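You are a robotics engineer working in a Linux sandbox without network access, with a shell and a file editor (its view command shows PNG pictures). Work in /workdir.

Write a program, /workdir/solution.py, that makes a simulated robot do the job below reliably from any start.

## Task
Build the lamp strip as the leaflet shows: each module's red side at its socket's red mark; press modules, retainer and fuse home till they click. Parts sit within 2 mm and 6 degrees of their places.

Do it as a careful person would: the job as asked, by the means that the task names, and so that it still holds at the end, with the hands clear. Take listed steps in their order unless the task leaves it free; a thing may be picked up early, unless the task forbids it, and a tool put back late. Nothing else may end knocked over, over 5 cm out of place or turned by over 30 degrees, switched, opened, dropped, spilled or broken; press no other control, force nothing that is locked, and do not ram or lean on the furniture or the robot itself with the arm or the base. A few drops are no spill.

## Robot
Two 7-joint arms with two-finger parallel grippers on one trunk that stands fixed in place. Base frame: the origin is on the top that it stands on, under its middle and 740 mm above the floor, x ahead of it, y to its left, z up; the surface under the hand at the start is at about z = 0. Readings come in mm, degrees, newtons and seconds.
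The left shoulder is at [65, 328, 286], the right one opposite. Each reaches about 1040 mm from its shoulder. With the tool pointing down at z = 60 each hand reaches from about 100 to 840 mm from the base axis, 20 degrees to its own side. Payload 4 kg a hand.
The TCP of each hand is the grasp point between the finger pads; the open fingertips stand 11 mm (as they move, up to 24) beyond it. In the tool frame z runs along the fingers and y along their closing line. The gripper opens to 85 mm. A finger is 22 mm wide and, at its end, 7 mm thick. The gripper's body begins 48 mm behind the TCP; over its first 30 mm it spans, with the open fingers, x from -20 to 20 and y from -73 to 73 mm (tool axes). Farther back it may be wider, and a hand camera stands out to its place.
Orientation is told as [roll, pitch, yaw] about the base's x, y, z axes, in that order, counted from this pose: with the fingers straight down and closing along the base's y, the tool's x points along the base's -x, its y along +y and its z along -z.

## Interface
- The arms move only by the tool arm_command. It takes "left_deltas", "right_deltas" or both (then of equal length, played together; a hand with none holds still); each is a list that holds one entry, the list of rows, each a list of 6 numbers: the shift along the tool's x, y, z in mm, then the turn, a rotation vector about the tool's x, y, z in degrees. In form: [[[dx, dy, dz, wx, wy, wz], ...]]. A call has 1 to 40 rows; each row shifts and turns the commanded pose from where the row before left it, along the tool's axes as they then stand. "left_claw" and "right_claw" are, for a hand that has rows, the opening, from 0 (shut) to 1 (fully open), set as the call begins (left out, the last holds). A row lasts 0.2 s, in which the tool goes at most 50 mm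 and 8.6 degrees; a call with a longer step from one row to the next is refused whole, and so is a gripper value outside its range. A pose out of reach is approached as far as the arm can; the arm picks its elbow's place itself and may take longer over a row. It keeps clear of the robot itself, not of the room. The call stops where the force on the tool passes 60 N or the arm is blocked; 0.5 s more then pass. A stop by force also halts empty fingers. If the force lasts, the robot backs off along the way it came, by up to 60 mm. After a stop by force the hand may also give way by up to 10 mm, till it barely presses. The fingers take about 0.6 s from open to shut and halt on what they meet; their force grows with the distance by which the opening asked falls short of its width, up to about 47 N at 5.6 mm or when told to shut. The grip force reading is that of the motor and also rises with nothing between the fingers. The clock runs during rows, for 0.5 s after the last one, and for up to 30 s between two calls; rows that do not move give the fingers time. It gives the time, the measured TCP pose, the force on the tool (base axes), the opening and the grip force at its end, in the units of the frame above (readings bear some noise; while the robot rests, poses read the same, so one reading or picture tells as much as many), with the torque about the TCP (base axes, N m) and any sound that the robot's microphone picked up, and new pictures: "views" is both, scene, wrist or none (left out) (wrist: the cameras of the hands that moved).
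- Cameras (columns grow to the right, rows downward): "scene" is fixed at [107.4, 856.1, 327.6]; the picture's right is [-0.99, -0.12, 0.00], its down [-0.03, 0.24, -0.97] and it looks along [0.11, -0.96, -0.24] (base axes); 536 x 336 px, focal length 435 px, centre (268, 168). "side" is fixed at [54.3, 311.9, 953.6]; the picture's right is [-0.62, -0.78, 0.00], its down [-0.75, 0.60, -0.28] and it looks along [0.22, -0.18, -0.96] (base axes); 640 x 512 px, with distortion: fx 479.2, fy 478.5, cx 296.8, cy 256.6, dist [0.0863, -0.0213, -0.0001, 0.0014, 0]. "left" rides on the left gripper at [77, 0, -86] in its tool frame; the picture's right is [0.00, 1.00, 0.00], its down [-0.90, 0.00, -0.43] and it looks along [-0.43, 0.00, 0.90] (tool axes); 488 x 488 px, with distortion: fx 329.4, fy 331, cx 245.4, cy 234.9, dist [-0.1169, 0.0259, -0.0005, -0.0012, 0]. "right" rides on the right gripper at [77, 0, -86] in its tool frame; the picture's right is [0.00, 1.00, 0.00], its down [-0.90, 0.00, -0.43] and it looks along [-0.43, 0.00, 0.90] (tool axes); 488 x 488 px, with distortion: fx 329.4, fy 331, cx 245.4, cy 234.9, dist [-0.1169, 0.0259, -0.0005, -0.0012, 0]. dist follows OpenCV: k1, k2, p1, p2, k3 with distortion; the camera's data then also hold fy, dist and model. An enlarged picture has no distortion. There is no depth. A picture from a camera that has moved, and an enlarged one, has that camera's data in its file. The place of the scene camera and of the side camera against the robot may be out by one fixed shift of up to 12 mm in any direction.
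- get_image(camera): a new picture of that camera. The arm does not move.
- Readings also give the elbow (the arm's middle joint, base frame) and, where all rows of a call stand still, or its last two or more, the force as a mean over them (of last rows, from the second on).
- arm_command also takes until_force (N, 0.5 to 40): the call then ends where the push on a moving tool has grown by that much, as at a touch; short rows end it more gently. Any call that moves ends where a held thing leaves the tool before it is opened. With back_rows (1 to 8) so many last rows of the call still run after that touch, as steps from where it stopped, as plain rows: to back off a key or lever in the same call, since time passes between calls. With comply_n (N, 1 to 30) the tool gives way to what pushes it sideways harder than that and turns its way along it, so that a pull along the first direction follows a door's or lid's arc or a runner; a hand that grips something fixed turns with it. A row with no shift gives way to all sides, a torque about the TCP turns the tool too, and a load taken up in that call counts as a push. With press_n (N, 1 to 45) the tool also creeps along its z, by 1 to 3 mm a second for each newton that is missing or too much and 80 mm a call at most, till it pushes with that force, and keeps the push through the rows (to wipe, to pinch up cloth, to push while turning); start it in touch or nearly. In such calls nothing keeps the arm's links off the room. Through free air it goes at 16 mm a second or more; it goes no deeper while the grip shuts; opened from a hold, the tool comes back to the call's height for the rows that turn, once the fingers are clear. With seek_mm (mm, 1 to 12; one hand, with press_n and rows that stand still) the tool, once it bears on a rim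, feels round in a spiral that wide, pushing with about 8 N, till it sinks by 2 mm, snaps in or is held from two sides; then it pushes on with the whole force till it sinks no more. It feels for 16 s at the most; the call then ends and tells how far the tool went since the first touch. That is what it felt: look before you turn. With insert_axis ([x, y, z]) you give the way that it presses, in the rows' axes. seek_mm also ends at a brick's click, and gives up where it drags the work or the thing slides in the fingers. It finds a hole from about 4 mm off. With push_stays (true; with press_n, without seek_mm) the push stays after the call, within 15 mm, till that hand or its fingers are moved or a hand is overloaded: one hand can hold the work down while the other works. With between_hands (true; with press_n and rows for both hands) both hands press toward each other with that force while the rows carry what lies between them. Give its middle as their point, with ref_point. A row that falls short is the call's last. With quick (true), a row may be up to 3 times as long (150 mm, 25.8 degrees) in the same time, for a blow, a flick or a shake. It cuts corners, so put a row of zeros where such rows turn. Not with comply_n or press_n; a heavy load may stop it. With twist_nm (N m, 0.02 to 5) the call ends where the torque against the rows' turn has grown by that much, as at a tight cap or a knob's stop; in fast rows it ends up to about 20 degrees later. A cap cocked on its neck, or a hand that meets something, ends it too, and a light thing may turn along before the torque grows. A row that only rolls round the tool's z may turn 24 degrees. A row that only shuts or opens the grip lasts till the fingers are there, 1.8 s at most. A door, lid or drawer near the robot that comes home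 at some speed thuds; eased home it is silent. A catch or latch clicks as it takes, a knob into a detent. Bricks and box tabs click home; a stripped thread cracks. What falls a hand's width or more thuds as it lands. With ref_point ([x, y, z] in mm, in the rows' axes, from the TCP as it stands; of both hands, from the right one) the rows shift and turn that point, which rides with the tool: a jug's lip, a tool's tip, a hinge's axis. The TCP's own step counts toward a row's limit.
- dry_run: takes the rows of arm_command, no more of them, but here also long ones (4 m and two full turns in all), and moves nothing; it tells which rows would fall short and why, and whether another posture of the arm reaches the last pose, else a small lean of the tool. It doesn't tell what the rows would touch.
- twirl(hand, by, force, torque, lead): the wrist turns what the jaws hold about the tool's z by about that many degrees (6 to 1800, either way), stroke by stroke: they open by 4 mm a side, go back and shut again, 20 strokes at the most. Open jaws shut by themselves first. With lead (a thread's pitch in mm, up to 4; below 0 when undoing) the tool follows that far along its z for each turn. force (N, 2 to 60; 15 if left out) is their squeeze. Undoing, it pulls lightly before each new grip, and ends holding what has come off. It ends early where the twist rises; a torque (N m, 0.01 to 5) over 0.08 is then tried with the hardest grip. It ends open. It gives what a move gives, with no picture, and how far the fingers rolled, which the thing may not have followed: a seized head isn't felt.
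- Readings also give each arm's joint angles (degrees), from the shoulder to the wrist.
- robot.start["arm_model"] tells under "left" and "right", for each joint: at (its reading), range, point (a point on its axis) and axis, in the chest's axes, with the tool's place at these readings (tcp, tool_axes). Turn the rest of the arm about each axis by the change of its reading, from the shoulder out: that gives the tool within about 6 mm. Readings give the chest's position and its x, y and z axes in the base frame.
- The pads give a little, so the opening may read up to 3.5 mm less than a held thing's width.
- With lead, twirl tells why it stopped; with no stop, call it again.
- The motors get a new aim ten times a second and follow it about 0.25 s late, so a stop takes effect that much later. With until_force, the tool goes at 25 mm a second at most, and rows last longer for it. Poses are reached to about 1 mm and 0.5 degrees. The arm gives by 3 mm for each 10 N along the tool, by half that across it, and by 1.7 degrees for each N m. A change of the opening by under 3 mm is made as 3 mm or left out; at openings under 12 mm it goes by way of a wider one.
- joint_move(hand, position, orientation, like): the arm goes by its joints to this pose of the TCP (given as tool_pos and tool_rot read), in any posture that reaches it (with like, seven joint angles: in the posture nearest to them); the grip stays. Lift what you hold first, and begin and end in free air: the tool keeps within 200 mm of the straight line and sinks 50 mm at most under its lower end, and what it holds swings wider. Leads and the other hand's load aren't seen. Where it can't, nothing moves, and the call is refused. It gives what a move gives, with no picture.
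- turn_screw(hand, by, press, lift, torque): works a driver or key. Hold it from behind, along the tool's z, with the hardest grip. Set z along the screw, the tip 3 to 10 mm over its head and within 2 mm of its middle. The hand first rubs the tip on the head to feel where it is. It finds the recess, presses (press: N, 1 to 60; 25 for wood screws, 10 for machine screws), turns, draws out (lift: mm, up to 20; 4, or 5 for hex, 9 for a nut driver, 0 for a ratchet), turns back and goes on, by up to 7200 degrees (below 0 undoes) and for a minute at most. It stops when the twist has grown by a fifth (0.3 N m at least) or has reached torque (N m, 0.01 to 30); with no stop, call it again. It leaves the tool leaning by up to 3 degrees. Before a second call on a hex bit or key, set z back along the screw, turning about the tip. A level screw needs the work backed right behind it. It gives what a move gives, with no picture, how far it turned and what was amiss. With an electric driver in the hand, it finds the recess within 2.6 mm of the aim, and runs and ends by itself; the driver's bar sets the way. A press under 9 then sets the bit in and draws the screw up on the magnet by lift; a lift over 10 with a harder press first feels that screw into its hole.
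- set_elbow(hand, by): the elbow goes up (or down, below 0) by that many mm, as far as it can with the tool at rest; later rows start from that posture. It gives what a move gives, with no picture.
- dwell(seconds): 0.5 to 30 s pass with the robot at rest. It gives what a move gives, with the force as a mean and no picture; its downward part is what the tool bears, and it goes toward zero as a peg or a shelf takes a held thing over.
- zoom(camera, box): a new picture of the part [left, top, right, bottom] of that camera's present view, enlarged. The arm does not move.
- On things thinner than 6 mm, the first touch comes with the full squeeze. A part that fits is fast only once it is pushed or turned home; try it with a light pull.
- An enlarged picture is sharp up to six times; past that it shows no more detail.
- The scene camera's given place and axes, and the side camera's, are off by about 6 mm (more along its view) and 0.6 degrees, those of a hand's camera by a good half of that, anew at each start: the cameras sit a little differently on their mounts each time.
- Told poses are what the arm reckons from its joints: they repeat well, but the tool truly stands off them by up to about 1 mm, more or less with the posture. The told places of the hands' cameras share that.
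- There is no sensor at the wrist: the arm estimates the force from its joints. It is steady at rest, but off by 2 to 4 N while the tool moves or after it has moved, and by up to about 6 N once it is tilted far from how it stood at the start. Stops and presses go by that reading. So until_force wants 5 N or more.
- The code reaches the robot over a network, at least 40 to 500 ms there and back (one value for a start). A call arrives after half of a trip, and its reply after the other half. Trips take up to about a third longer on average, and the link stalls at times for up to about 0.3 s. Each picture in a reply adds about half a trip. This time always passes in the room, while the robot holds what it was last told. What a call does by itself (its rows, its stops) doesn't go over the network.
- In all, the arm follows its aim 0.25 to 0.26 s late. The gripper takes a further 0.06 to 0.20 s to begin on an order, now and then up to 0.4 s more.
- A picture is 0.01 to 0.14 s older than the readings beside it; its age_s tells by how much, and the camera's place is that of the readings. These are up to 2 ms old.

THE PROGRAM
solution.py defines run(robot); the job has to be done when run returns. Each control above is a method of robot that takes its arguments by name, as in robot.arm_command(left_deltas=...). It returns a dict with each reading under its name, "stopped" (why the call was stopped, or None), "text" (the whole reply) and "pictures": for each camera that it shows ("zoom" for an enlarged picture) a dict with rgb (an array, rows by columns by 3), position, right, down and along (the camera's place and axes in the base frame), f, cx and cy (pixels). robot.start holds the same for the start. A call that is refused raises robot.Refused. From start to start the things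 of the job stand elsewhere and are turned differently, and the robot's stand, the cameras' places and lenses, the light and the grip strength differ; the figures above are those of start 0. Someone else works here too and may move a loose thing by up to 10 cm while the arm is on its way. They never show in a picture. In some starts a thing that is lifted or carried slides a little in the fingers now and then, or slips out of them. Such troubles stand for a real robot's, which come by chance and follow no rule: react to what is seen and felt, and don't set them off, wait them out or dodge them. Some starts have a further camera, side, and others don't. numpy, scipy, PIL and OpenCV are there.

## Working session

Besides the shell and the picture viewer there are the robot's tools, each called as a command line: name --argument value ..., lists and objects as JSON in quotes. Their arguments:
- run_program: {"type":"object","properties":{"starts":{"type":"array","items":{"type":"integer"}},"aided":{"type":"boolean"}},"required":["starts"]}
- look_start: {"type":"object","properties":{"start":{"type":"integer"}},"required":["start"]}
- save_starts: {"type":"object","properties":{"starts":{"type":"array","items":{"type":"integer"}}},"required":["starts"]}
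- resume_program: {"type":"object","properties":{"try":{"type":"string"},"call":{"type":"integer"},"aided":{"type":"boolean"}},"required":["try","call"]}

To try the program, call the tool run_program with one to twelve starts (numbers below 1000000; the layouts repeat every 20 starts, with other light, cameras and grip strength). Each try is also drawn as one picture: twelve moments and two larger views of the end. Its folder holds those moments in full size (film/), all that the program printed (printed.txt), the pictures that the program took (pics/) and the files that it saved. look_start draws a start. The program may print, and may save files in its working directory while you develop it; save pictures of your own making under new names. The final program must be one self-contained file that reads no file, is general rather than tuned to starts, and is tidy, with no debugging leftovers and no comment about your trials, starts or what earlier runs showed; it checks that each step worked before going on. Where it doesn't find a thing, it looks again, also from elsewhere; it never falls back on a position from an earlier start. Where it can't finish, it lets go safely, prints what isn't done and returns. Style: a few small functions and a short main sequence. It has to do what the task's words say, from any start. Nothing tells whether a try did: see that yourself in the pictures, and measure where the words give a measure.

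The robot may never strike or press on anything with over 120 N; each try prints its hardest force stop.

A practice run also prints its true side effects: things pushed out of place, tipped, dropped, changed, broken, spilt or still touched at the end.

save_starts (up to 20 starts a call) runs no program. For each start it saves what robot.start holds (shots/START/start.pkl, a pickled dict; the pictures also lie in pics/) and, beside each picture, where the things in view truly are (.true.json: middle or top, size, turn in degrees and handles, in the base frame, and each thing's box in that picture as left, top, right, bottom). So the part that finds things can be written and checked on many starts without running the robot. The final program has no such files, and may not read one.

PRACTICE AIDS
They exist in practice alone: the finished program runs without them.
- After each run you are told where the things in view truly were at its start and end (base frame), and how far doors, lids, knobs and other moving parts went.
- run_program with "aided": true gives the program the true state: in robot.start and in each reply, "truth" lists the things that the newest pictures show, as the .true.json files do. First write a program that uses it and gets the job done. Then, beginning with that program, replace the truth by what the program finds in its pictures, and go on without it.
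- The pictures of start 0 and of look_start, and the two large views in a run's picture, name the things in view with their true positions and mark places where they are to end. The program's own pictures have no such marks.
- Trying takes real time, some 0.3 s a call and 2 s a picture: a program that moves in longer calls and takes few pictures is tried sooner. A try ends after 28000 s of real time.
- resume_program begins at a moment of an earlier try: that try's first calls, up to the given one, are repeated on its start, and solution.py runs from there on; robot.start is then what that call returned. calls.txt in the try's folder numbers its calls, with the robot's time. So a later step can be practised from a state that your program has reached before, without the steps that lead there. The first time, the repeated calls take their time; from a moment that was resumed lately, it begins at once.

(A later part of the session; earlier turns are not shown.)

```bash
cd /workdir; cat > /tmp/m.py <<'E'
import pickle, numpy as np, cv2
for cam in ['side','scene']:
    ims=[]
    for s in range(20):
        st=pickle.load(open(f'shots/{s}/start.pkl','rb'))
        p=st['pictures'][cam]
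        print(s,cam,p['position'],p['along'], p.get('dist'), p.get('model'))
        ims.append(cv2.resize(p['rgb'],None,fx=.6,fy=.6,interpolation=cv2.INTER_AREA))
    m=np.vstack([np.hstack(ims[i*4:i*4+4]) for i in range(5)])
    cv2.imwrite(f'/tmp/m_{cam}.png',m[...,::-1])
for s in range(20):
    st=pickle.load(open(f'shots/{s}/start.pkl','rb'))
    for c in ['left','right']:
        p=st['pictures'][c]; print(s,c,np.round(p['position']-st[c+'_tool_pos'],1),p['along'],p['f'],p['fy'],p['cx'],p['cy'],p['dist'])
E
python3 /tmp/m.py
cat > solution.py <<'E'
import numpy as np
from scipy.spatial.transform import Rotation as Rot
from PIL import Image
R0=np.diag([-1.,1,-1])
def run(robot):
    st=robot.start
    print([t for t in st['truth']] if 'truth' in st else None)
    z=robot.zoom(camera='side',box=[80,0,340,220])
    print(z['text']); print({k:v for k,v in z['pictures']['zoom'].items() if k!='rgb'})
    z=robot.zoom(camera='side',box=[230,160,400,310])
    z=robot.zoom(camera='right',box=[130,230,490,488])
    z=robot.zoom(camera='right',box=[120,110,230,230])
    z=robot.zoom(camera='left',box=[150,100,220,170])
    z=robot.zoom(camera='scene',box=[140,170,290,280])
    z=robot.zoom(camera='scene',box=[100,240,300,330])
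E
```

```text
0 side [ 54.3 311.9 953.6] [ 0.2204 -0.1755 -0.9595] [ 0.0863 -0.0213 -0.0001  0.0014  0.    ] radial
1 side [ 32.2 -83.7 983.9] [ 0.2952  0.2782 -0.914 ] [ 0.0863 -0.0213 -0.0001  0.0014  0.    ] radial
2 side [-35.3  19.4 956.9] [ 0.3284  0.0269 -0.9442] [ 0.0863 -0.0213 -0.0001  0.0014  0.    ] radial
3 side [ 75.5 177.3 982.5] [ 0.1874 -0.107  -0.9764] [ 0.0863 -0.0213 -0.0001  0.0014  0.    ] radial
4 side [143.3 -98.  984.3] [ 0.0954  0.134  -0.9864] [ 0.0863 -0.0213 -0.0001  0.0014  0.    ] radial
5 side [ 109.8    1.1 1000.2] [ 0.1858  0.0223 -0.9823] [ 0.0863 -0.0213 -0.0001  0.0014  0.    ] radial
6 side [ 116.7 -105.4  988.5] [ 0.1089  0.2353 -0.9658] [ 0.0863 -0.0213 -0.0001  0.0014  0.    ] radial
7 side [ -19.7  -48.3 1008.3] [ 0.363   0.1732 -0.9156] [ 0.0863 -0.0213 -0.0001  0.0014  0.    ] radial
8 side [ 87.1 344.6 963.8] [ 0.1577 -0.2745 -0.9486] [ 0.0863 -0.0213 -0.0001  0.0014  0.    ] radial
9 side [  9.9  62.3 948.7] [ 0.2456 -0.0925 -0.965 ] [ 0.0863 -0.0213 -0.0001  0.0014  0.    ] radial
10 side [105.5  23.9 992. ] [ 0.1551 -0.0332 -0.9873] [ 0.0863 -0.0213 -0.0001  0.0014  0.    ] radial
11 side [ 52.2  15.9 970. ] [ 0.2912  0.0259 -0.9563] [ 0.0863 -0.0213 -0.0001  0.0014  0.    ] radial
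12 side [-108.5  -86.4  991.7] [ 0.4013  0.0275 -0.9155] [ 0.0863 -0.0213 -0.0001  0.0014  0.    ] radial
13 side [ 65.4  18.9 965.9] [ 0.2804  0.0856 -0.9561] [ 0.0863 -0.0213 -0.0001  0.0014  0.    ] radial
14 side [-49.2  90.  997. ] [ 0.3146  0.0288 -0.9488] [ 0.0863 -0.0213 -0.0001  0.0014  0.    ] radial
15 side [ -23.3  -85.9 1014.1] [ 0.2864  0.3308 -0.8992] [ 0.0863 -0.0213 -0.0001  0.0014  0.    ] radial
16 side [-146.4  345.7  867.2] [ 0.4612 -0.3164 -0.8289] [ 0.0863 -0.0213 -0.0001  0.0014  0.    ] radial
17 side [ 96.1  21.6 976.8] [ 0.2102 -0.0398 -0.9768] [ 0.0863 -0.0213 -0.0001  0.0014  0.    ] radial
18 side [ 26.4  23.1 980.8] [ 0.2366 -0.0311 -0.9711] [ 0.0863 -0.0213 -0.0001  0.0014  0.    ] radial
19 side [ -13.    53.2 1006.3] [ 0.3326  0.1139 -0.9362] [ 0.0863 -0.0213 -0.0001  0.0014  0.    ] radial
0 scene [107.4 856.1 327.6] [ 0.1145 -0.9643 -0.2389] None None
1 scene [-318.5 -425.1  415.8] [ 0.6783  0.6741 -0.2924] None None
2 scene [222.2 847.9 387.1] [-0.0065 -0.9507 -0.3102] None None
3 scene [ 19.6 810.4 342.9] [ 0.2993 -0.9212 -0.2485] None None
4 scene [ 68.3 795.8 362.1] [ 0.2184 -0.9415 -0.2568] None None
5 scene [145.4 805.9 520. ] [ 0.1349 -0.8718 -0.471 ] None None
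6 scene [-11.7 847.5 324.3] [ 0.3665 -0.9047 -0.2172] None None
7 scene [167.9 912.  475.5] [ 0.0827 -0.9143 -0.3965] None None
8 scene [ -26.5 1180.6  577.8] [ 0.2375 -0.894  -0.38  ] None None
9 scene [  28.7 -765.8  431.1] [ 0.2827  0.8913 -0.3544] None None
10 scene [166.8 780.2 458.5] [ 0.2481 -0.8846 -0.3948] None None
11 scene [  92.4 -754.3  315.1] [ 0.3261  0.9187 -0.2228] None None
12 scene [275.5 797.2 477.6] [ 0.0391 -0.9076 -0.4181] None None
13 scene [136.3 841.4 493.5] [ 0.2467 -0.8631 -0.4407] None None
14 scene [ 549.2 1247.3  385.6] [-0.3094 -0.9292 -0.2023] None None
15 scene [-340.2 -503.7  349. ] [ 0.5879  0.7778 -0.2223] None None
16 scene [ 519.9 -786.   445.5] [-0.2931  0.8773 -0.3801] None None
17 scene [ 435.7 -785.2  380.7] [-0.2327  0.9219 -0.3097] None None
18 scene [  68.8 -780.4  362. ] [ 0.3784  0.8779 -0.2933] None None
19 scene [-92.4 954.8 418.3] [ 0.4204 -0.8598 -0.2899] None None
0 left [-76.9   0.5  86.5] [ 0.4331  0.0035 -0.9014] 329.4 331.0 245.4 234.9 [-0.1169  0.0259 -0.0005 -0.0012  0.    ]
0 right [-76.6   1.1  85.3] [ 0.4318  0.0023 -0.9019] 329.4 331.0 245.4 234.9 [-0.1169  0.0259 -0.0005 -0.0012  0.    ]
1 left [-77.4  -0.4  86.8] [ 0.4301 -0.0011 -0.9028] 329.4 331.0 245.4 234.9 [-0.1169  0.0259 -0.0005 -0.0012  0.    ]
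1 right [-78.2   0.2  85.4] [ 4.316e-01 -2.000e-04 -9.021e-01] 329.4 331.0 245.4 234.9 [-0.1169  0.0259 -0.0005 -0.0012  0.    ]
2 left [-77.1   0.5  86.5] [ 4.301e-01  3.000e-04 -9.028e-01] 329.4 331.0 245.4 234.9 [-0.1169  0.0259 -0.0005 -0.0012  0.    ]
2 right [-76.2   0.8  85.6] [ 4.293e-01 -2.000e-04 -9.032e-01] 329.4 331.0 245.4 234.9 [-0.1169  0.0259 -0.0005 -0.0012  0.    ]
3 left [-76.4  -0.6  86.4] [ 4.311e-01  6.000e-04 -9.023e-01] 329.4 331.0 245.4 234.9 [-0.1169  0.0259 -0.0005 -0.0012  0.    ]
3 right [-76.9  -1.   85.5] [ 4.315e-01 -8.000e-04 -9.021e-01] 329.4 331.0 245.4 234.9 [-0.1169  0.0259 -0.0005 -0.0012  0.    ]
4 left [-76.2   0.4  86.5] [ 0.4286  0.0016 -0.9036] 329.4 331.0 245.4 234.9 [-0.1169  0.0259 -0.0005 -0.0012  0.    ]
4 right [-75.4  -0.3  85.6] [ 4.289e-01  9.000e-04 -9.034e-01] 329.4 331.0 245.4 234.9 [-0.1169  0.0259 -0.0005 -0.0012  0.    ]
5 left [-77.    0.6  86.4] [ 4.304e-01  4.000e-04 -9.027e-01] 329.4 331.0 245.4 234.9 [-0.1169  0.0259 -0.0005 -0.0012  0.    ]
5 right [-76.    1.1  85.6] [ 4.274e-01 -3.000e-04 -9.040e-01] 329.4 331.0 245.4 234.9 [-0.1169  0.0259 -0.0005 -0.0012  0.    ]
6 left [-76.8  -0.7  86.5] [ 0.4322 -0.0022 -0.9018] 329.4 331.0 245.4 234.9 [-0.1169  0.0259 -0.0005 -0.0012  0.    ]
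6 right [-77.7  -0.9  85.2] [ 4.300e-01 -2.000e-04 -9.028e-01] 329.4 331.0 245.4 234.9 [-0.1169  0.0259 -0.0005 -0.0012  0.    ]
7 left [-77.1  -0.8  86.3] [ 4.322e-01  2.000e-04 -9.017e-01] 329.4 331.0 245.4 234.9 [-0.1169  0.0259 -0.0005 -0.0012  0.    ]
7 right [-80.4  -0.5  84.4] [ 0.4308  0.0013 -0.9025] 329.4 331.0 245.4 234.9 [-0.1169  0.0259 -0.0005 -0.0012  0.    ]
8 left [-77.7   0.3  86.6] [ 4.316e-01  6.000e-04 -9.021e-01] 329.4 331.0 245.4 234.9 [-0.1169  0.0259 -0.0005 -0.0012  0.    ]
8 right [-76.9   1.2  85.5] [ 4.296e-01 -3.000e-04 -9.031e-01] 329.4 331.0 245.4 234.9 [-0.1169  0.0259 -0.0005 -0.0012  0.    ]
9 left [-77.6  -0.3  86.3] [ 4.322e-01 -5.000e-04 -9.017e-01] 329.4 331.0 245.4 234.9 [-0.1169  0.0259 -0.0005 -0.0012  0.    ]
9 right [-78.    0.3  85.5] [ 4.314e-01 -2.000e-04 -9.022e-01] 329.4 331.0 245.4 234.9 [-0.1169  0.0259 -0.0005 -0.0012  0.    ]
10 left [-76.4   0.9  86.3] [ 0.4308 -0.003  -0.9025] 329.4 331.0 245.4 234.9 [-0.1169  0.0259 -0.0005 -0.0012  0.    ]
10 right [-75.8   0.   85.5] [ 4.313e-01  2.000e-04 -9.022e-01] 329.4 331.0 245.4 234.9 [-0.1169  0.0259 -0.0005 -0.0012  0.    ]
11 left [-77.4  -0.7  86.3] [ 0.4296 -0.0013 -0.9031] 329.4 331.0 245.4 234.9 [-0.1169  0.0259 -0.0005 -0.0012  0.    ]
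11 right [-78.    0.   85.8] [ 4.286e-01 -9.000e-04 -9.035e-01] 329.4 331.0 245.4 234.9 [-0.1169  0.0259 -0.0005 -0.0012  0.    ]
12 left [-77.4  -0.4  86.5] [ 4.287e-01 -1.000e-04 -9.035e-01] 329.4 331.0 245.4 234.9 [-0.1169  0.0259 -0.0005 -0.0012  0.    ]
12 right [-77.5   0.7  85.3] [ 0.4304 -0.0011 -0.9027] 329.4 331.0 245.4 234.9 [-0.1169  0.0259 -0.0005 -0.0012  0.    ]
13 left [-75.8   0.3  86.4] [ 0.4306  0.0016 -0.9026] 329.4 331.0 245.4 234.9 [-0.1169  0.0259 -0.0005 -0.0012  0.    ]
13 right [-75.7  -0.8  85.4] [ 4.317e-01  5.000e-04 -9.020e-01] 329.4 331.0 245.4 234.9 [-0.1169  0.0259 -0.0005 -0.0012  0.    ]
14 left [-76.3  -0.7  86.7] [ 0.4299  0.0019 -0.9029] 329.4 331.0 245.4 234.9 [-0.1169  0.0259 -0.0005 -0.0012  0.    ]
14 right [-76.9  -1.3  85.4] [ 0.4307  0.0017 -0.9025] 329.4 331.0 245.4 234.9 [-0.1169  0.0259 -0.0005 -0.0012  0.    ]
15 left [-79.1  -0.3  85.8] [ 4.298e-01 -6.000e-04 -9.029e-01] 329.4 331.0 245.4 234.9 [-0.1169  0.0259 -0.0005 -0.0012  0.    ]
15 right [-77.7  -0.1  85.4] [ 4.306e-01 -5.000e-04 -9.026e-01] 329.4 331.0 245.4 234.9 [-0.1169  0.0259 -0.0005 -0.0012  0.    ]
16 left [-75.9  -0.3  86.6] [ 0.43    0.0014 -0.9029] 329.4 331.0 245.4 234.9 [-0.1169  0.0259 -0.0005 -0.0012  0.    ]
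16 right [-76.4  -1.2  85.8] [ 4.311e-01 -7.000e-04 -9.023e-01] 329.4 331.0 245.4 234.9 [-0.1169  0.0259 -0.0005 -0.0012  0.    ]
17 left [-76.2  -0.9  86.3] [ 4.315e-01  8.000e-04 -9.022e-01] 329.4 331.0 245.4 234.9 [-0.1169  0.0259 -0.0005 -0.0012  0.    ]
17 right [-76.6  -1.6  85.6] [ 4.318e-01  8.000e-04 -9.020e-01] 329.4 331.0 245.4 234.9 [-0.1169  0.0259 -0.0005 -0.0012  0.    ]
18 left [-77.8  -0.1  86.5] [ 0.431  -0.001  -0.9023] 329.4 331.0 245.4 234.9 [-0.1169  0.0259 -0.0005 -0.0012  0.    ]
18 right [-77.9   0.9  85.4] [ 0.4308 -0.     -0.9024] 329.4 331.0 245.4 234.9 [-0.1169  0.0259 -0.0005 -0.0012  0.    ]
19 left [-76.3  -0.8  84.5] [ 4.296e-01  1.000e-04 -9.031e-01] 329.4 331.0 245.4 234.9 [-0.1169  0.0259 -0.0005 -0.0012  0.    ]
19 right [-77.9  -0.5  85.4] [ 4.291e-01 -4.000e-04 -9.032e-01] 329.4 331.0 245.4 234.9 [-0.1169  0.0259 -0.0005 -0.0012  0.    ]
```

run_program --starts '[0]' --aided true

```text
start 0: the program crashed; ended at 2 s after 3 calls; force stops 0; side effects: none; picture: runs/002_start0/film.png
truly, at the start (base frame, mm): finned heat sink middle [245.0, 90.0, 40.0], turned -90.0 degrees; frosted lens middle [209.0, -243.0, 19.0], turned 52.0 degrees; frosted lens middle [381.0, -147.0, 19.0], turned 8.0 degrees; frosted lens middle [426.0, -9.0, 19.0], turned -58.0 degrees; white lamp module middle [170.0, 295.0, 16.0], turned 132.0 degrees; white lamp module middle [288.0, 364.0, 16.0], turned 86.0 degrees; white lamp module middle [385.0, 285.0, 16.0], turned -154.0 degrees; black lens retainer middle [365.0, 90.0, 22.0], turned -90.0 degrees; yellow blade fuse middle [443.0, -118.0, 11.0], turned 47.0 degrees; lamp strip leaflet middle [586.0, 71.0, 133.0], turned -89.0 degrees; lamp strip kit board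 middle [305.0, 90.0, 10.0], turned -90.0 degrees; beige work t-shirt middle [325.0, 686.0, 41.0], its own corners (two of the hem, then the upper outer ends) [[189.0, 730.0, 2.0], [325.0, 705.0, 1.0], [239.0, 609.0, 3.0], [255.0, 765.0, 1.0]], the middle of its top edge [464.0, 677.0, 9.0], 13% lying open
truly, at the end (base frame, mm): finned heat sink middle [245.0, 90.0, 40.0], turned -90.0 degrees; frosted lens middle [209.0, -243.0, 19.0], turned 52.0 degrees; frosted lens middle [381.0, -147.0, 19.0], turned 8.0 degrees; frosted lens middle [426.0, -9.0, 19.0], turned -58.0 degrees; white lamp module middle [170.0, 295.0, 16.0], turned 132.0 degrees; white lamp module middle [288.0, 364.0, 16.0], turned 86.0 degrees; white lamp module middle [385.0, 285.0, 16.0], turned -154.0 degrees; black lens retainer middle [365.0, 90.0, 22.0], turned -90.0 degrees; yellow blade fuse middle [443.0, -118.0, 11.0], turned 47.0 degrees; lamp strip leaflet middle [586.0, 71.0, 133.0], turned -89.0 degrees; lamp strip kit board middle [305.0, 90.0, 10.0], turned -90.0 degrees; beige work t-shirt middle [325.0, 686.0, 41.0], its own corners (two of the hem, then the upper outer ends) [[189.0, 730.0, 2.0], [325.0, 705.0, 1.0], [239.0, 609.0, 3.0], [255.0, 765.0, 1.0]], the middle of its top edge [464.0, 677.0, 9.0], 13% lying open
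foot_top_z': [6.0, 31.0]}, {'name': 'frosted lens', 'centre': [381.0, -147.0, 19.0], 'size': [27.0, 27.0, 25.0], 'yaw': 8.0, 'tilt': 0, 'foot_top_z': [6.0, 31.0]}, {'name': 'frosted lens', 'centre': [426.0, -9.0, 19.0], 'size': [27.0, 27.0, 25.0], 'yaw': -58.0, 'tilt': 0, 'foot_top_z': [6.0, 31.0]}, {'name': 'white lamp module', 'centre': [170.0, 295.0, 16.0], 'size': [30.0, 30.0, 20.0], 'yaw': 132.0, 'tilt': 0, 'foot_top_z': [6.0, 27.0]}, {'name': 'white lamp module', 'centre': [288.0, 364.0, 16.0], 'size': [30.0, 30.0, 20.0], 'yaw': 86.0, 'tilt': 0, 'foot_top_z': [6.0, 27.0]}, {'name': 'white lamp module', 'centre': [385.0, 285.0, 16.0], 'size': [30.0, 30.0, 20.0], 'yaw': -154.0, 'tilt': 0, 'foot_top_z': [6.0, 27.0]}, {'name': 'black lens retainer', 'centre': [365.0, 90.0, 22.0], 'size': [214.0, 40.0, 8.0], 'yaw': -90.0, 'tilt': 0, 'foot_top_z': [18.0, 26.0]}, {'name': 'yellow blade fuse', 'centre': [443.0, -118.0, 11.0], 'size': [9.0, 29.0, 32.0], 'yaw': 47.0, 'tilt': 90, 'foot_top_z': [6.0, 15.0]}, {'name': 'lamp strip leaflet', 'centre': [586.0, 71.0, 133.0], 'size': [420.0, 193.0, 265.0], 'yaw': -89.0, 'tilt': 0, 'foot_top_z': [0.0, 265.0]}, {'name': 'lamp strip kit board', 'centre': [305.0, 90.0, 10.0], 'size': [700.0, 300.0, 19.0], 'yaw': -90.0, 'tilt': 0, 'foot_top_z': [0.0, 19.0]}, {'name': 'beige work t-shirt', 'centre': [325.0, 686.0, 41.0], 'corners': [[465.0, 684.0, 2.0], [330.0, 805.0, 7.0], [185.0, 728.0, 13.0], [311.0, 573.0, 29.0]], 'top_z': 141.0, 'own_corners': [[189.0, 730.0, 2.0], [325.0, 705.0, 1.0], [239.0, 609.0, 3.0], [255.0, 765.0, 1.0]], 'lies_open': 0.13, 'neck': [464.0, 677.0, 9.0]}]
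2.38 times; it has an f, cx and cy of its own
{'position': array([ 54.3, 311.9, 953.6]), 'right': array([-0.6229, -0.7823,  0.    ]), 'down': array([-0.7506,  0.5977, -0.2817]), 'along': array([ 0.2204, -0.1755, -0.9595]), 'f': 1140.8, 'cx': 522.8, 'cy': 597.8, 'age_s': 0.114}
Traceback (most recent call last):
  File "solution.py", line 11, in run
    z=robot.zoom(camera='right',box=[130,230,490,488])
Refused: 490 is not a number from 0 to 488
```

```bash
cd /workdir; ls -R runs; sed -i 's/\[130,230,490,488\]/[130,230,488,488]/; /print(\[t for/d' solution.py; cat solution.py
```

```text
runs:
002_start0

runs/002_start0:
calls.txt
film
film.png
pics
printed.txt
solution.py

runs/002_start0/film:
00_0s.png
01_0s.png
02_0s.png
03_0s.png
04_0s.png
05_0s.png
06_2s.png
07_2s.png
08_2s.png
09_2s.png
10_2s.png
11_2s.png

runs/002_start0/pics:
000_left.json
000_left.png
000_right.json
000_right.png
000_scene.json
000_scene.png
000_side.json
000_side.png
001_zoom.json
001_zoom.png
002_zoom.json
002_zoom.png
import numpy as np
from scipy.spatial.transform import Rotation as Rot
from PIL import Image
R0=np.diag([-1.,1,-1])
def run(robot):
    st=robot.start
    z=robot.zoom(camera='side',box=[80,0,340,220])
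    print(z['text']); print({k:v for k,v in z['pictures']['zoom'].items() if k!='rgb'})
    z=robot.zoom(camera='side',box=[230,160,400,310])
    z=robot.zoom(camera='right',box=[130,230,488,488])
    z=robot.zoom(camera='right',box=[120,110,230,230])
    z=robot.zoom(camera='left',box=[150,100,220,170])
    z=robot.zoom(camera='scene',box=[140,170,290,280])
    z=robot.zoom(camera='scene',box=[100,240,300,330])
```

run_program --starts '[0]' --aided true

```text
start 0: the program ran to its end; ended at 4 s after 7 calls; force stops 0; side effects: none; picture: runs/003_start0/film.png
truly, at the start (base frame, mm): finned heat sink middle [245.0, 90.0, 40.0], turned -90.0 degrees; frosted lens middle [209.0, -243.0, 19.0], turned 52.0 degrees; frosted lens middle [381.0, -147.0, 19.0], turned 8.0 degrees; frosted lens middle [426.0, -9.0, 19.0], turned -58.0 degrees; white lamp module middle [170.0, 295.0, 16.0], turned 132.0 degrees; white lamp module middle [288.0, 364.0, 16.0], turned 86.0 degrees; white lamp module middle [385.0, 285.0, 16.0], turned -154.0 degrees; black lens retainer middle [365.0, 90.0, 22.0], turned -90.0 degrees; yellow blade fuse middle [443.0, -118.0, 11.0], turned 47.0 degrees; lamp strip leaflet middle [586.0, 71.0, 133.0], turned -89.0 degrees; lamp strip kit board middle [305.0, 90.0, 10.0], turned -90.0 degrees; beige work t-shirt middle [325.0, 686.0, 41.0], its own corners (two of the hem, then the upper outer ends) [[189.0, 730.0, 2.0], [325.0, 705.0, 1.0], [239.0, 609.0, 3.0], [255.0, 765.0, 1.0]], the middle of its top edge [464.0, 677.0, 9.0], 13% lying open
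truly, at the end (base frame, mm): finned heat sink middle [245.0, 90.0, 40.0], turned -90.0 degrees; frosted lens middle [209.0, -243.0, 19.0], turned 52.0 degrees; frosted lens middle [381.0, -147.0, 19.0], turned 8.0 degrees; frosted lens middle [426.0, -9.0, 19.0], turned -58.0 degrees; white lamp module middle [170.0, 295.0, 16.0], turned 132.0 degrees; white lamp module middle [288.0, 364.0, 16.0], turned 86.0 degrees; white lamp module middle [385.0, 285.0, 16.0], turned -154.0 degrees; black lens retainer middle [365.0, 90.0, 22.0], turned -90.0 degrees; yellow blade fuse middle [443.0, -118.0, 11.0], turned 47.0 degrees; lamp strip leaflet middle [586.0, 71.0, 133.0], turned -89.0 degrees; lamp strip kit board middle [305.0, 90.0, 10.0], turned -90.0 degrees; beige work t-shirt middle [325.0, 686.0, 41.0], its own corners (two of the hem, then the upper outer ends) [[189.0, 730.0, 2.0], [325.0, 705.0, 1.0], [239.0, 609.0, 3.0], [255.0, 765.0, 1.0]], the middle of its top edge [464.0, 677.0, 9.0], 13% lying open
2.38 times; it has an f, cx and cy of its own
{'position': array([ 54.3, 311.9, 953.6]), 'right': array([-0.6229, -0.7823,  0.    ]), 'down': array([-0.7506,  0.5977, -0.2817]), 'along': array([ 0.2204, -0.1755, -0.9595]), 'f': 1140.8, 'cx': 522.8, 'cy': 597.8, 'age_s': 0.114}
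```

View /tmp/m_side.png

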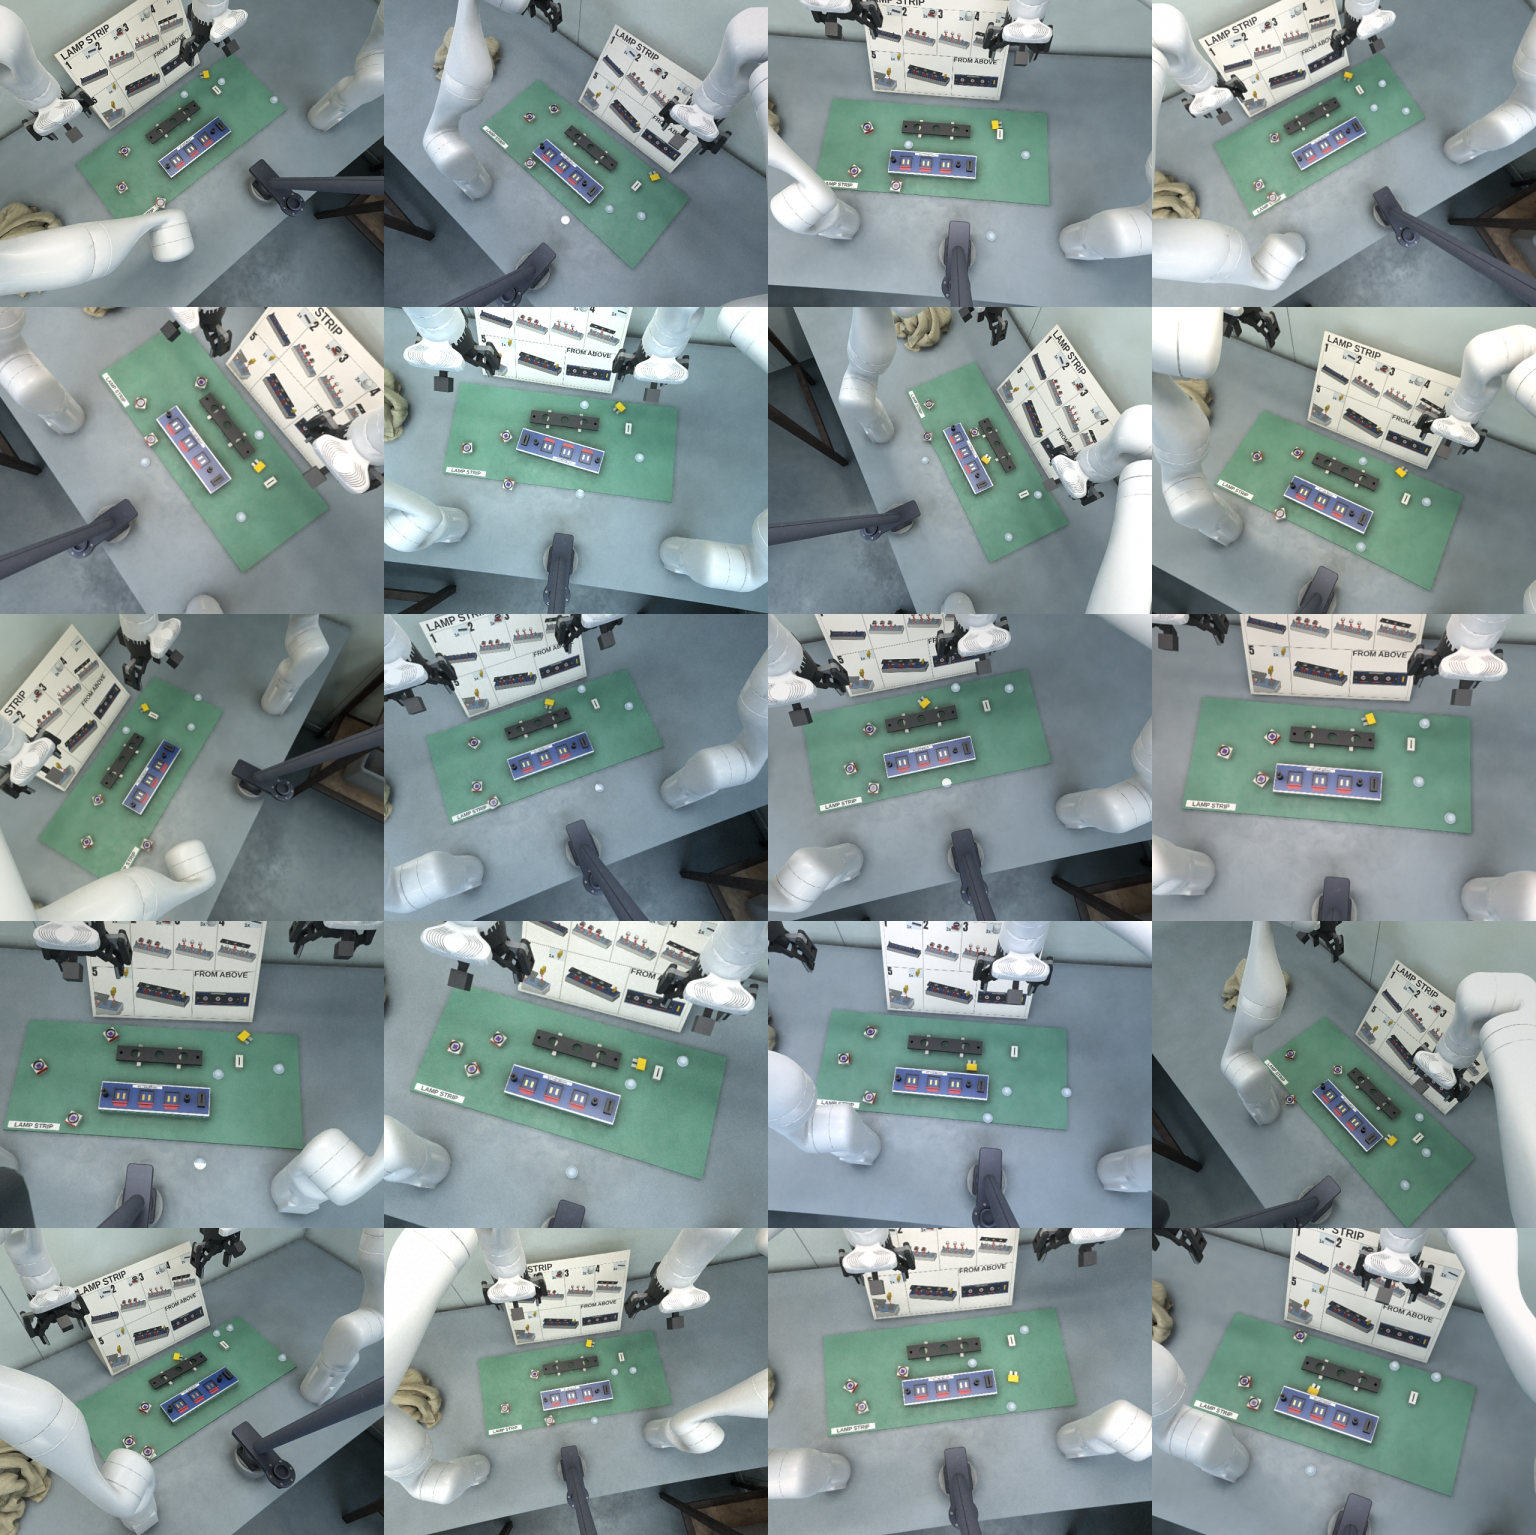

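View /workdir/runs/003_start0/pics/001_zoom.png

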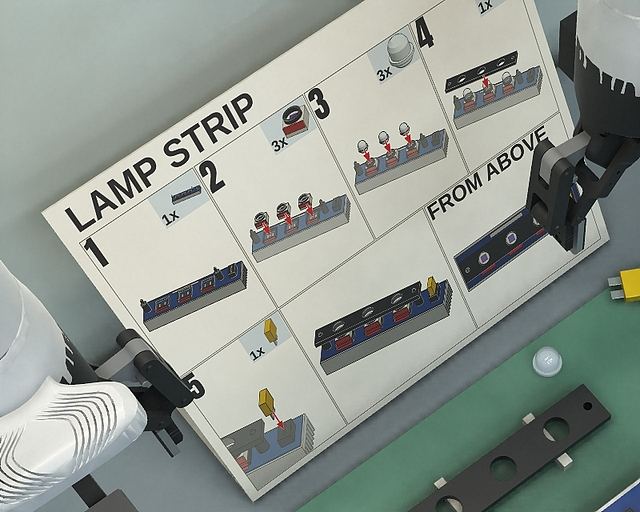

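View /workdir/runs/003_start0/pics/002_zoom.png

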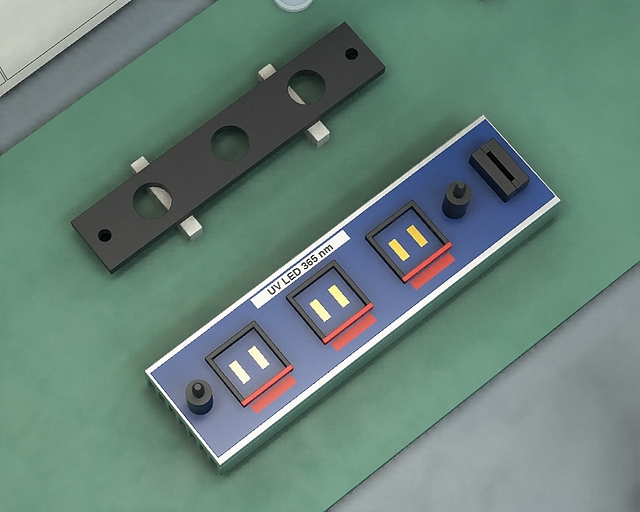

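View /workdir/runs/003_start0/pics/004_zoom.png

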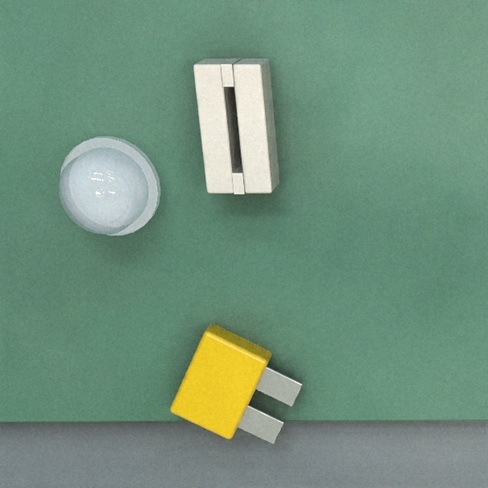

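View /workdir/runs/003_start0/pics/006_zoom.png

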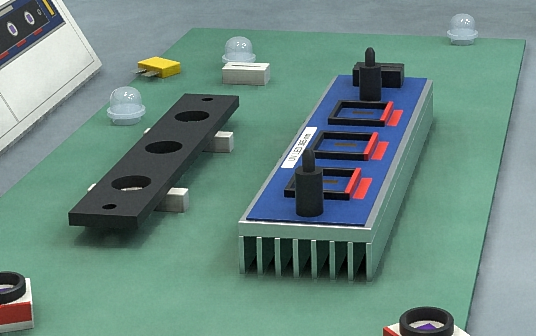

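View /workdir/runs/003_start0/pics/007_zoom.png

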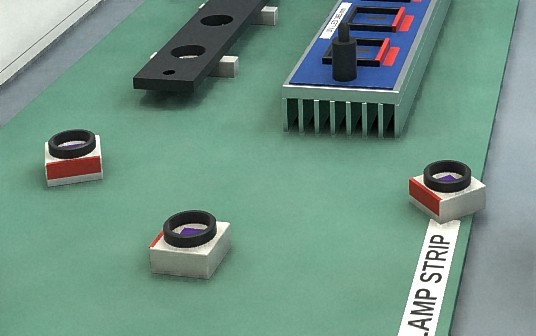

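```bash
cd /workdir; mkdir -p dev; cat > dev/lib0.py <<'E'
import numpy as np, cv2, pickle, time
from scipy.spatial.transform import Rotation as Rot
R0=np.diag([-1.,1,-1])
def rot(roll=0,pitch=0,yaw=0):
    return Rot.from_euler('xyz',[roll,pitch,yaw],degrees=True).as_matrix()@R0
class Bot:
    def __init__(s,robot):
        s.r=robot; s.last=robot.start; s.shots=[]
    def pose(s,h):
        return np.array(s.last[h+'_tool_pos'],float), rot(*s.last[h+'_tool_rot'])
    def rows(s,p0,Ra,p1,Rb,mm=40,deg=8):
        w=Rot.from_matrix(Ra.T@Rb).as_rotvec()
        n=max(1,int(np.ceil(max(np.linalg.norm(p1-p0)/mm,np.degrees(np.linalg.norm(w))/deg))))
        out=[]
        for i in range(n):
            Ri=Ra@Rot.from_rotvec(w*i/n).as_matrix()
            out.append([float(v) for v in np.r_[Ri.T@(p1-p0)/n,np.degrees(w)/n]])
        return out
    def cmd(s,h,rows,claw=None,**k):
        if claw is not None: k[h+'_claw']=claw
        s.last=s.r.arm_command(**{h+'_deltas':[rows]},**k)
        return s.last
    def go(s,h,p,R=None,mm=40,deg=8,claw=None,**k):
        p0,Ra=s.pose(h); p=np.array(p,float); R=Ra if R is None else R
        rows=s.rows(p0,Ra,p,R,mm,deg)
        for i in range(0,len(rows),40): s.cmd(h,rows[i:i+40],claw,**k)
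        q,Q=s.pose(h)
        print('go',h,p.round(1),'err',(q-p).round(2),np.degrees(Rot.from_matrix(Q@R.T).as_rotvec()).round(2),'F',s.last[h+'_contact_force'],'gap',s.last[h+'_finger_gap'],s.last['stopped'],'t',s.last['clock'],'J',s.last[h+'_joint angles'])
    def zoom(s,h,box,tag=''):
        z=s.r.zoom(camera=h,box=[int(b) for b in box]); pic=z['pictures']['zoom']
        s.shots.append(dict(pic=pic,pose=s.pose(h),hand=h,tag=tag,box=box)); return pic
    def zoom_at(s,h,P,half,tag=''):
        p,R=s.pose(h); c=R.T@(np.array(P)-p)-[77,0,-86]
        x,y,z=c[1],c@[-.903,0,-.43],c@[-.43,0,.903]
        x/=z;y/=z;r2=x*x+y*y;k=1-.1169*r2+.0259*r2*r2
        u,v=245.4+329.4*x*k,234.9+331*y*k; hp=max(41,min(244,330*half/z))
        u=np.clip(u,hp,488-hp);v=np.clip(v,hp,488-hp)
        return s.zoom(h,[u-hp,v-hp,u+hp,v+hp],tag)
    def save(s,n): pickle.dump(s.shots,open(n,'wb'))
E
cat dev/lib0.py > solution.py; cat >> solution.py <<'E'
def run(robot):
    b=Bot(robot)
    b.go('left',[300,450,300])
    print(b.last['text']); print(b.last.keys())
    h='right'
    b.go(h,[400,70,330],rot(0,-30,0))
    z=b.zoom(h,[0,0,488,488],'leaf'); print({k:v for k,v in z.items() if k!='rgb'})
    b.zoom(h,[30,100,260,330],'leaf'); b.zoom(h,[230,100,460,330],'leaf')
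    b.go(h,[280,90,150],rot(0,0,0))
    b.zoom(h,[0,0,488,488],'sink')
    for y in (190,150,100,50,10,-20): b.zoom_at(h,[245,y,45],35,'sink')
    b.go(h,[250,30,130],rot(0,-25,0))
    b.zoom(h,[0,0,488,488],'sink')
    for y in (100,50,10,-20): b.zoom_at(h,[245,y,45],35,'sink')
    b.go(h,[245,0,130],rot(0,0,90))
    b.zoom(h,[0,0,488,488],'sink')
    for y in (100,50,10,-20): b.zoom_at(h,[245,y,45],35,'sink')
    b.go(h,[365,90,100],rot(0,0,0))
    b.zoom(h,[0,0,488,488],'ret')
    b.go(h,[385,285,100],rot(0,0,26))
    b.zoom_at(h,[385,285,16],30,'mod')
    b.go(h,[400,-130,100],rot(0,0,0))
    b.zoom_at(h,[381,-147,19],25,'lens'); b.zoom_at(h,[443,-118,11],30,'fuse'); b.zoom_at(h,[365,-110,11],30,'stand')
    b.cmd(h,[[0]*6]*4,claw=0); b.zoom(h,[0,0,488,488],'shut');b.zoom(h,[165,250,325,410],'shut')
    b.save('explore0.pkl')
E
```

```text
(no output)
```

run_program --starts '[0]' --aided true

```text
start 0: the program ran to its end; ended at 37 s after 36 calls; force stops 0; side effects: none; picture: runs/004_start0/film.png
truly, at the start (base frame, mm): finned heat sink middle [245.0, 90.0, 40.0], turned -90.0 degrees; frosted lens middle [209.0, -243.0, 19.0], turned 52.0 degrees; frosted lens middle [381.0, -147.0, 19.0], turned 8.0 degrees; frosted lens middle [426.0, -9.0, 19.0], turned -58.0 degrees; white lamp module middle [170.0, 295.0, 16.0], turned 132.0 degrees; white lamp module middle [288.0, 364.0, 16.0], turned 86.0 degrees; white lamp module middle [385.0, 285.0, 16.0], turned -154.0 degrees; black lens retainer middle [365.0, 90.0, 22.0], turned -90.0 degrees; yellow blade fuse middle [443.0, -118.0, 11.0], turned 47.0 degrees; lamp strip leaflet middle [586.0, 71.0, 133.0], turned -89.0 degrees; lamp strip kit board middle [305.0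, 90.0, 10.0], turned -90.0 degrees; beige work t-shirt middle [325.0, 686.0, 41.0], its own corners (two of the hem, then the upper outer ends) [[189.0, 730.0, 2.0], [325.0, 705.0, 1.0], [239.0, 609.0, 3.0], [255.0, 765.0, 1.0]], the middle of its top edge [464.0, 677.0, 9.0], 13% lying open
truly, at the end (base frame, mm): finned heat sink middle [245.0, 90.0, 40.0], turned -90.0 degrees; frosted lens middle [209.0, -243.0, 19.0], turned 52.0 degrees; frosted lens middle [381.0, -147.0, 19.0], turned 8.0 degrees; frosted lens middle [426.0, -9.0, 19.0], turned -58.0 degrees; white lamp module middle [170.0, 295.0, 16.0], turned 132.0 degrees; white lamp module middle [288.0, 364.0, 16.0], turned 86.0 degrees; white lamp module middle [385.0, 285.0, 16.0], turned -154.0 degrees; black lens retainer middle [365.0, 90.0, 22.0], turned -90.0 degrees; yellow blade fuse middle [443.0, -118.0, 11.0], turned 47.0 degrees; lamp strip kit board middle [305.0, 90.0, 10.0], turned -90.0 degrees; lamp strip leaflet middle [586.0, 71.0, 133.0], turned -89.0 degrees; beige work t-shirt middle [325.0, 686.0, 41.0], its own corners (two of the hem, then the upper outer ends) [[189.0, 730.0, 2.0], [325.0, 705.0, 1.0], [239.0, 609.0, 3.0], [255.0, 765.0, 1.0]], the middle of its top edge [464.0, 677.0, 9.0], 13% lying open
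]
clock: 1.7
left_tool_pos: [300.0, 450.1, 299.9]
left_tool_rot: [0.0, -0.2, 0.1]
left_contact_force: [0.0, -0.8, -0.8]
left_wrist_torque: [0.03, -0.2, 0.23]
left_finger_gap: 85.3
left_grasp_force: 0.0
left_joint angles: [87.0, -48.2, 56.5, 113.4, 38.9, 96.3, 143.3]
left_elbow: [52.0, 640.1, 570.0]
right_tool_pos: [375.0, -27.4, 298.8]
right_tool_rot: [0.0, 0.0, 0.0]
right_contact_force: [0.0, -0.1, 0.2]
right_wrist_torque: [0.01, 0.0, 0.0]
right_finger_gap: 85.3
right_grasp_force: 0.1
right_joint angles: [40.2, 18.5, -4.8, 85.8, 1.6, 75.8, 134.9]
right_elbow: [165.1, -248.1, 685.0]
left joints allow a turn about the tool's z of: [50.0, -360.0]
chest position: [-0.2, -0.0, 285.9]
chest axes: [[1.0, 0.0001, 0.0], [-0.0001, 1.0, 0.0], [0.0, 0.0, 1.0]]
dict_keys(['stopped', 'text', 'clock', 'left_tool_pos', 'left_tool_rot', 'left_contact_force', 'left_wrist_torque', 'left_finger_gap', 'left_grasp_force', 'left_joint angles', 'left_elbow', 'right_tool_pos', 'right_tool_rot', 'right_contact_force', 'right_wrist_torque', 'right_finger_gap', 'right_grasp_force', 'right_joint angles', 'right_elbow', "left joints allow a turn about the tool's z of", 'chest position', 'chest axes', 'truth', 'pictures'])
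go right [400.  70. 330.] err [0.4 0.4 0.1] [0.  0.1 0. ] F [-0.4, -2.2, -1.1] gap 85.3 None t 3.4 J [62.6, 19.3, -3.2, 86.2, 31.4, 64.6, 103.2]
{'position': array([290.7,  71.3, 365.9]), 'right': array([-0.0042,  1.    ,  0.0028]), 'down': array([0.5645, 0.    , 0.8254]), 'along': array([ 0.8254,  0.005 , -0.5645]), 'f': 291.2, 'cx': 244.1, 'cy': 234.7, 'age_s': 0.111}
go right [280.  90. 150.] err [-0.6 -0.5 -0.6] [-0.1 -0.1 -0.1] F [-2.0, 1.6, -1.9] gap 85.3 None t 7.3 J [54.4, 32.3, -12.0, 94.4, 8.1, 54.2, 110.6]
go right [250.  30. 130.] err [0.9 0.6 0.8] [ 0.09  0.1  -0.06] F [-2.3, 0.0, -2.2] gap 85.3 None t 12.9 J [89.5, 25.5, 12.3, 118.9, 34.0, 35.8, 73.5]
go right [245.   0. 130.] err [ 0.1 -0.2 -0.6] [-0.1 -0.   0.3] F [-0.6, -0.2, -1.2] gap 85.3 None t 19.0 J [24.8, 33.6, -51.3, 113.1, 34.4, 49.9, 175.6]
go right [365.  90. 100.] err [0.2 0.1 0.9] [-0.  -0.3 -0.3] F [-1.1, 0.9, -0.9] gap 85.3 None t 25.1 J [38.4, 43.7, -26.7, 87.4, 22.8, 54.3, 107.6]
go right [385. 285. 100.] err [-1.3 -0.1  0.7] [-0.18  0.14  0.4 ] F [-1.9, 1.6, -0.1] gap 85.3 None t 27.7 J [55.4, 68.8, -30.5, 31.2, 28.4, 84.1, 135.6]
go right [ 400. -130.  100.] err [-0.7 -0.4 -2.5] [ 0.5  0.2 -0.3] F [-0.8, 0.4, -1.2] gap 85.3 None t 31.5 J [9.7, 32.0, -28.4, 113.0, 22.1, 40.2, 128.2]
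```

```bash
cd /workdir; ls runs/004_start0 runs/004_start0/pics | tr '\n' ' '; ls; cat runs/004_start0/calls.txt | cut -c1-150 | head -12; cat > dev/mont.py <<'E'
import sys, cv2, numpy as np
# usage: mont.py out cols scale files...
out,cols,sc=sys.argv[1],int(sys.argv[2]),float(sys.argv[3])
ims=[cv2.imread(f) for f in sys.argv[4:]]
H=max(i.shape[0] for i in ims);W=max(i.shape[1] for i in ims)
o=[]
for f,i in zip(sys.argv[4:],ims):
    c=np.zeros((H,W,3),np.uint8);c[:i.shape[0],:i.shape[1]]=i
    c=cv2.resize(c,None,fx=sc,fy=sc,interpolation=cv2.INTER_AREA)
    cv2.putText(c,f.split('/')[-1][:-4],(3,13),0,.45,(0,255,255),1);o.append(c)
while len(o)%cols:o.append(o[0]*0)
cv2.imwrite(out,np.vstack([np.hstack(o[i:i+cols]) for i in range(0,len(o),cols)]))
E
F=($(ls runs/004_start0/pics/*zoom.png)); python3 dev/mont.py /tmp/a.png 3 1 ${F[@]:0:9}; python3 dev/mont.py /tmp/b.png 3 1 ${F[@]:9:9};  python3 dev/mont.py /tmp/c.png 3 1 ${F[@]:18:9}
```

```text
runs/004_start0: calls.txt explore0.pkl film film.png pics printed.txt solution.py  runs/004_start0/pics: 000_left.json 000_left.png 000_right.json 000_right.png 000_scene.json 000_scene.png 000_side.json 000_side.png 003_zoom.json 003_zoom.png 004_zoom.json 004_zoom.png 005_zoom.json 005_zoom.png 008_zoom.json 008_zoom.png 009_zoom.json 009_zoom.png 010_zoom.json 010_zoom.png 011_zoom.json 011_zoom.png 012_zoom.json 012_zoom.png 013_zoom.json 013_zoom.png 014_zoom.json 014_zoom.png 017_zoom.json 017_zoom.png 018_zoom.json 018_zoom.png 019_zoom.json 019_zoom.png 020_zoom.json 020_zoom.png 021_zoom.json 021_zoom.png 024_zoom.json 024_zoom.png 025_zoom.json 025_zoom.png 026_zoom.json 026_zoom.png 027_zoom.json 027_zoom.png 028_zoom.json 028_zoom.png 031_zoom.json 031_zoom.png 033_zoom.json 033_zoom.png 036_zoom.json 036_zoom.png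 037_zoom.json 037_zoom.png 038_zoom.json 038_zoom.png 040_zoom.json 040_zoom.png 041_zoom.json 041_zoom.png dev
pics
runs
shots
solution.py
start0
1 1.7 s arm_command
2 3.4 s arm_command
3 3.7 s zoom
4 4.3 s zoom
5 4.9 s zoom
6 7.3 s arm_command
7 7.7 s zoom
8 8.2 s zoom
9 8.8 s zoom
10 9.3 s zoom
11 9.9 s zoom
12 10.5 s zoom
```

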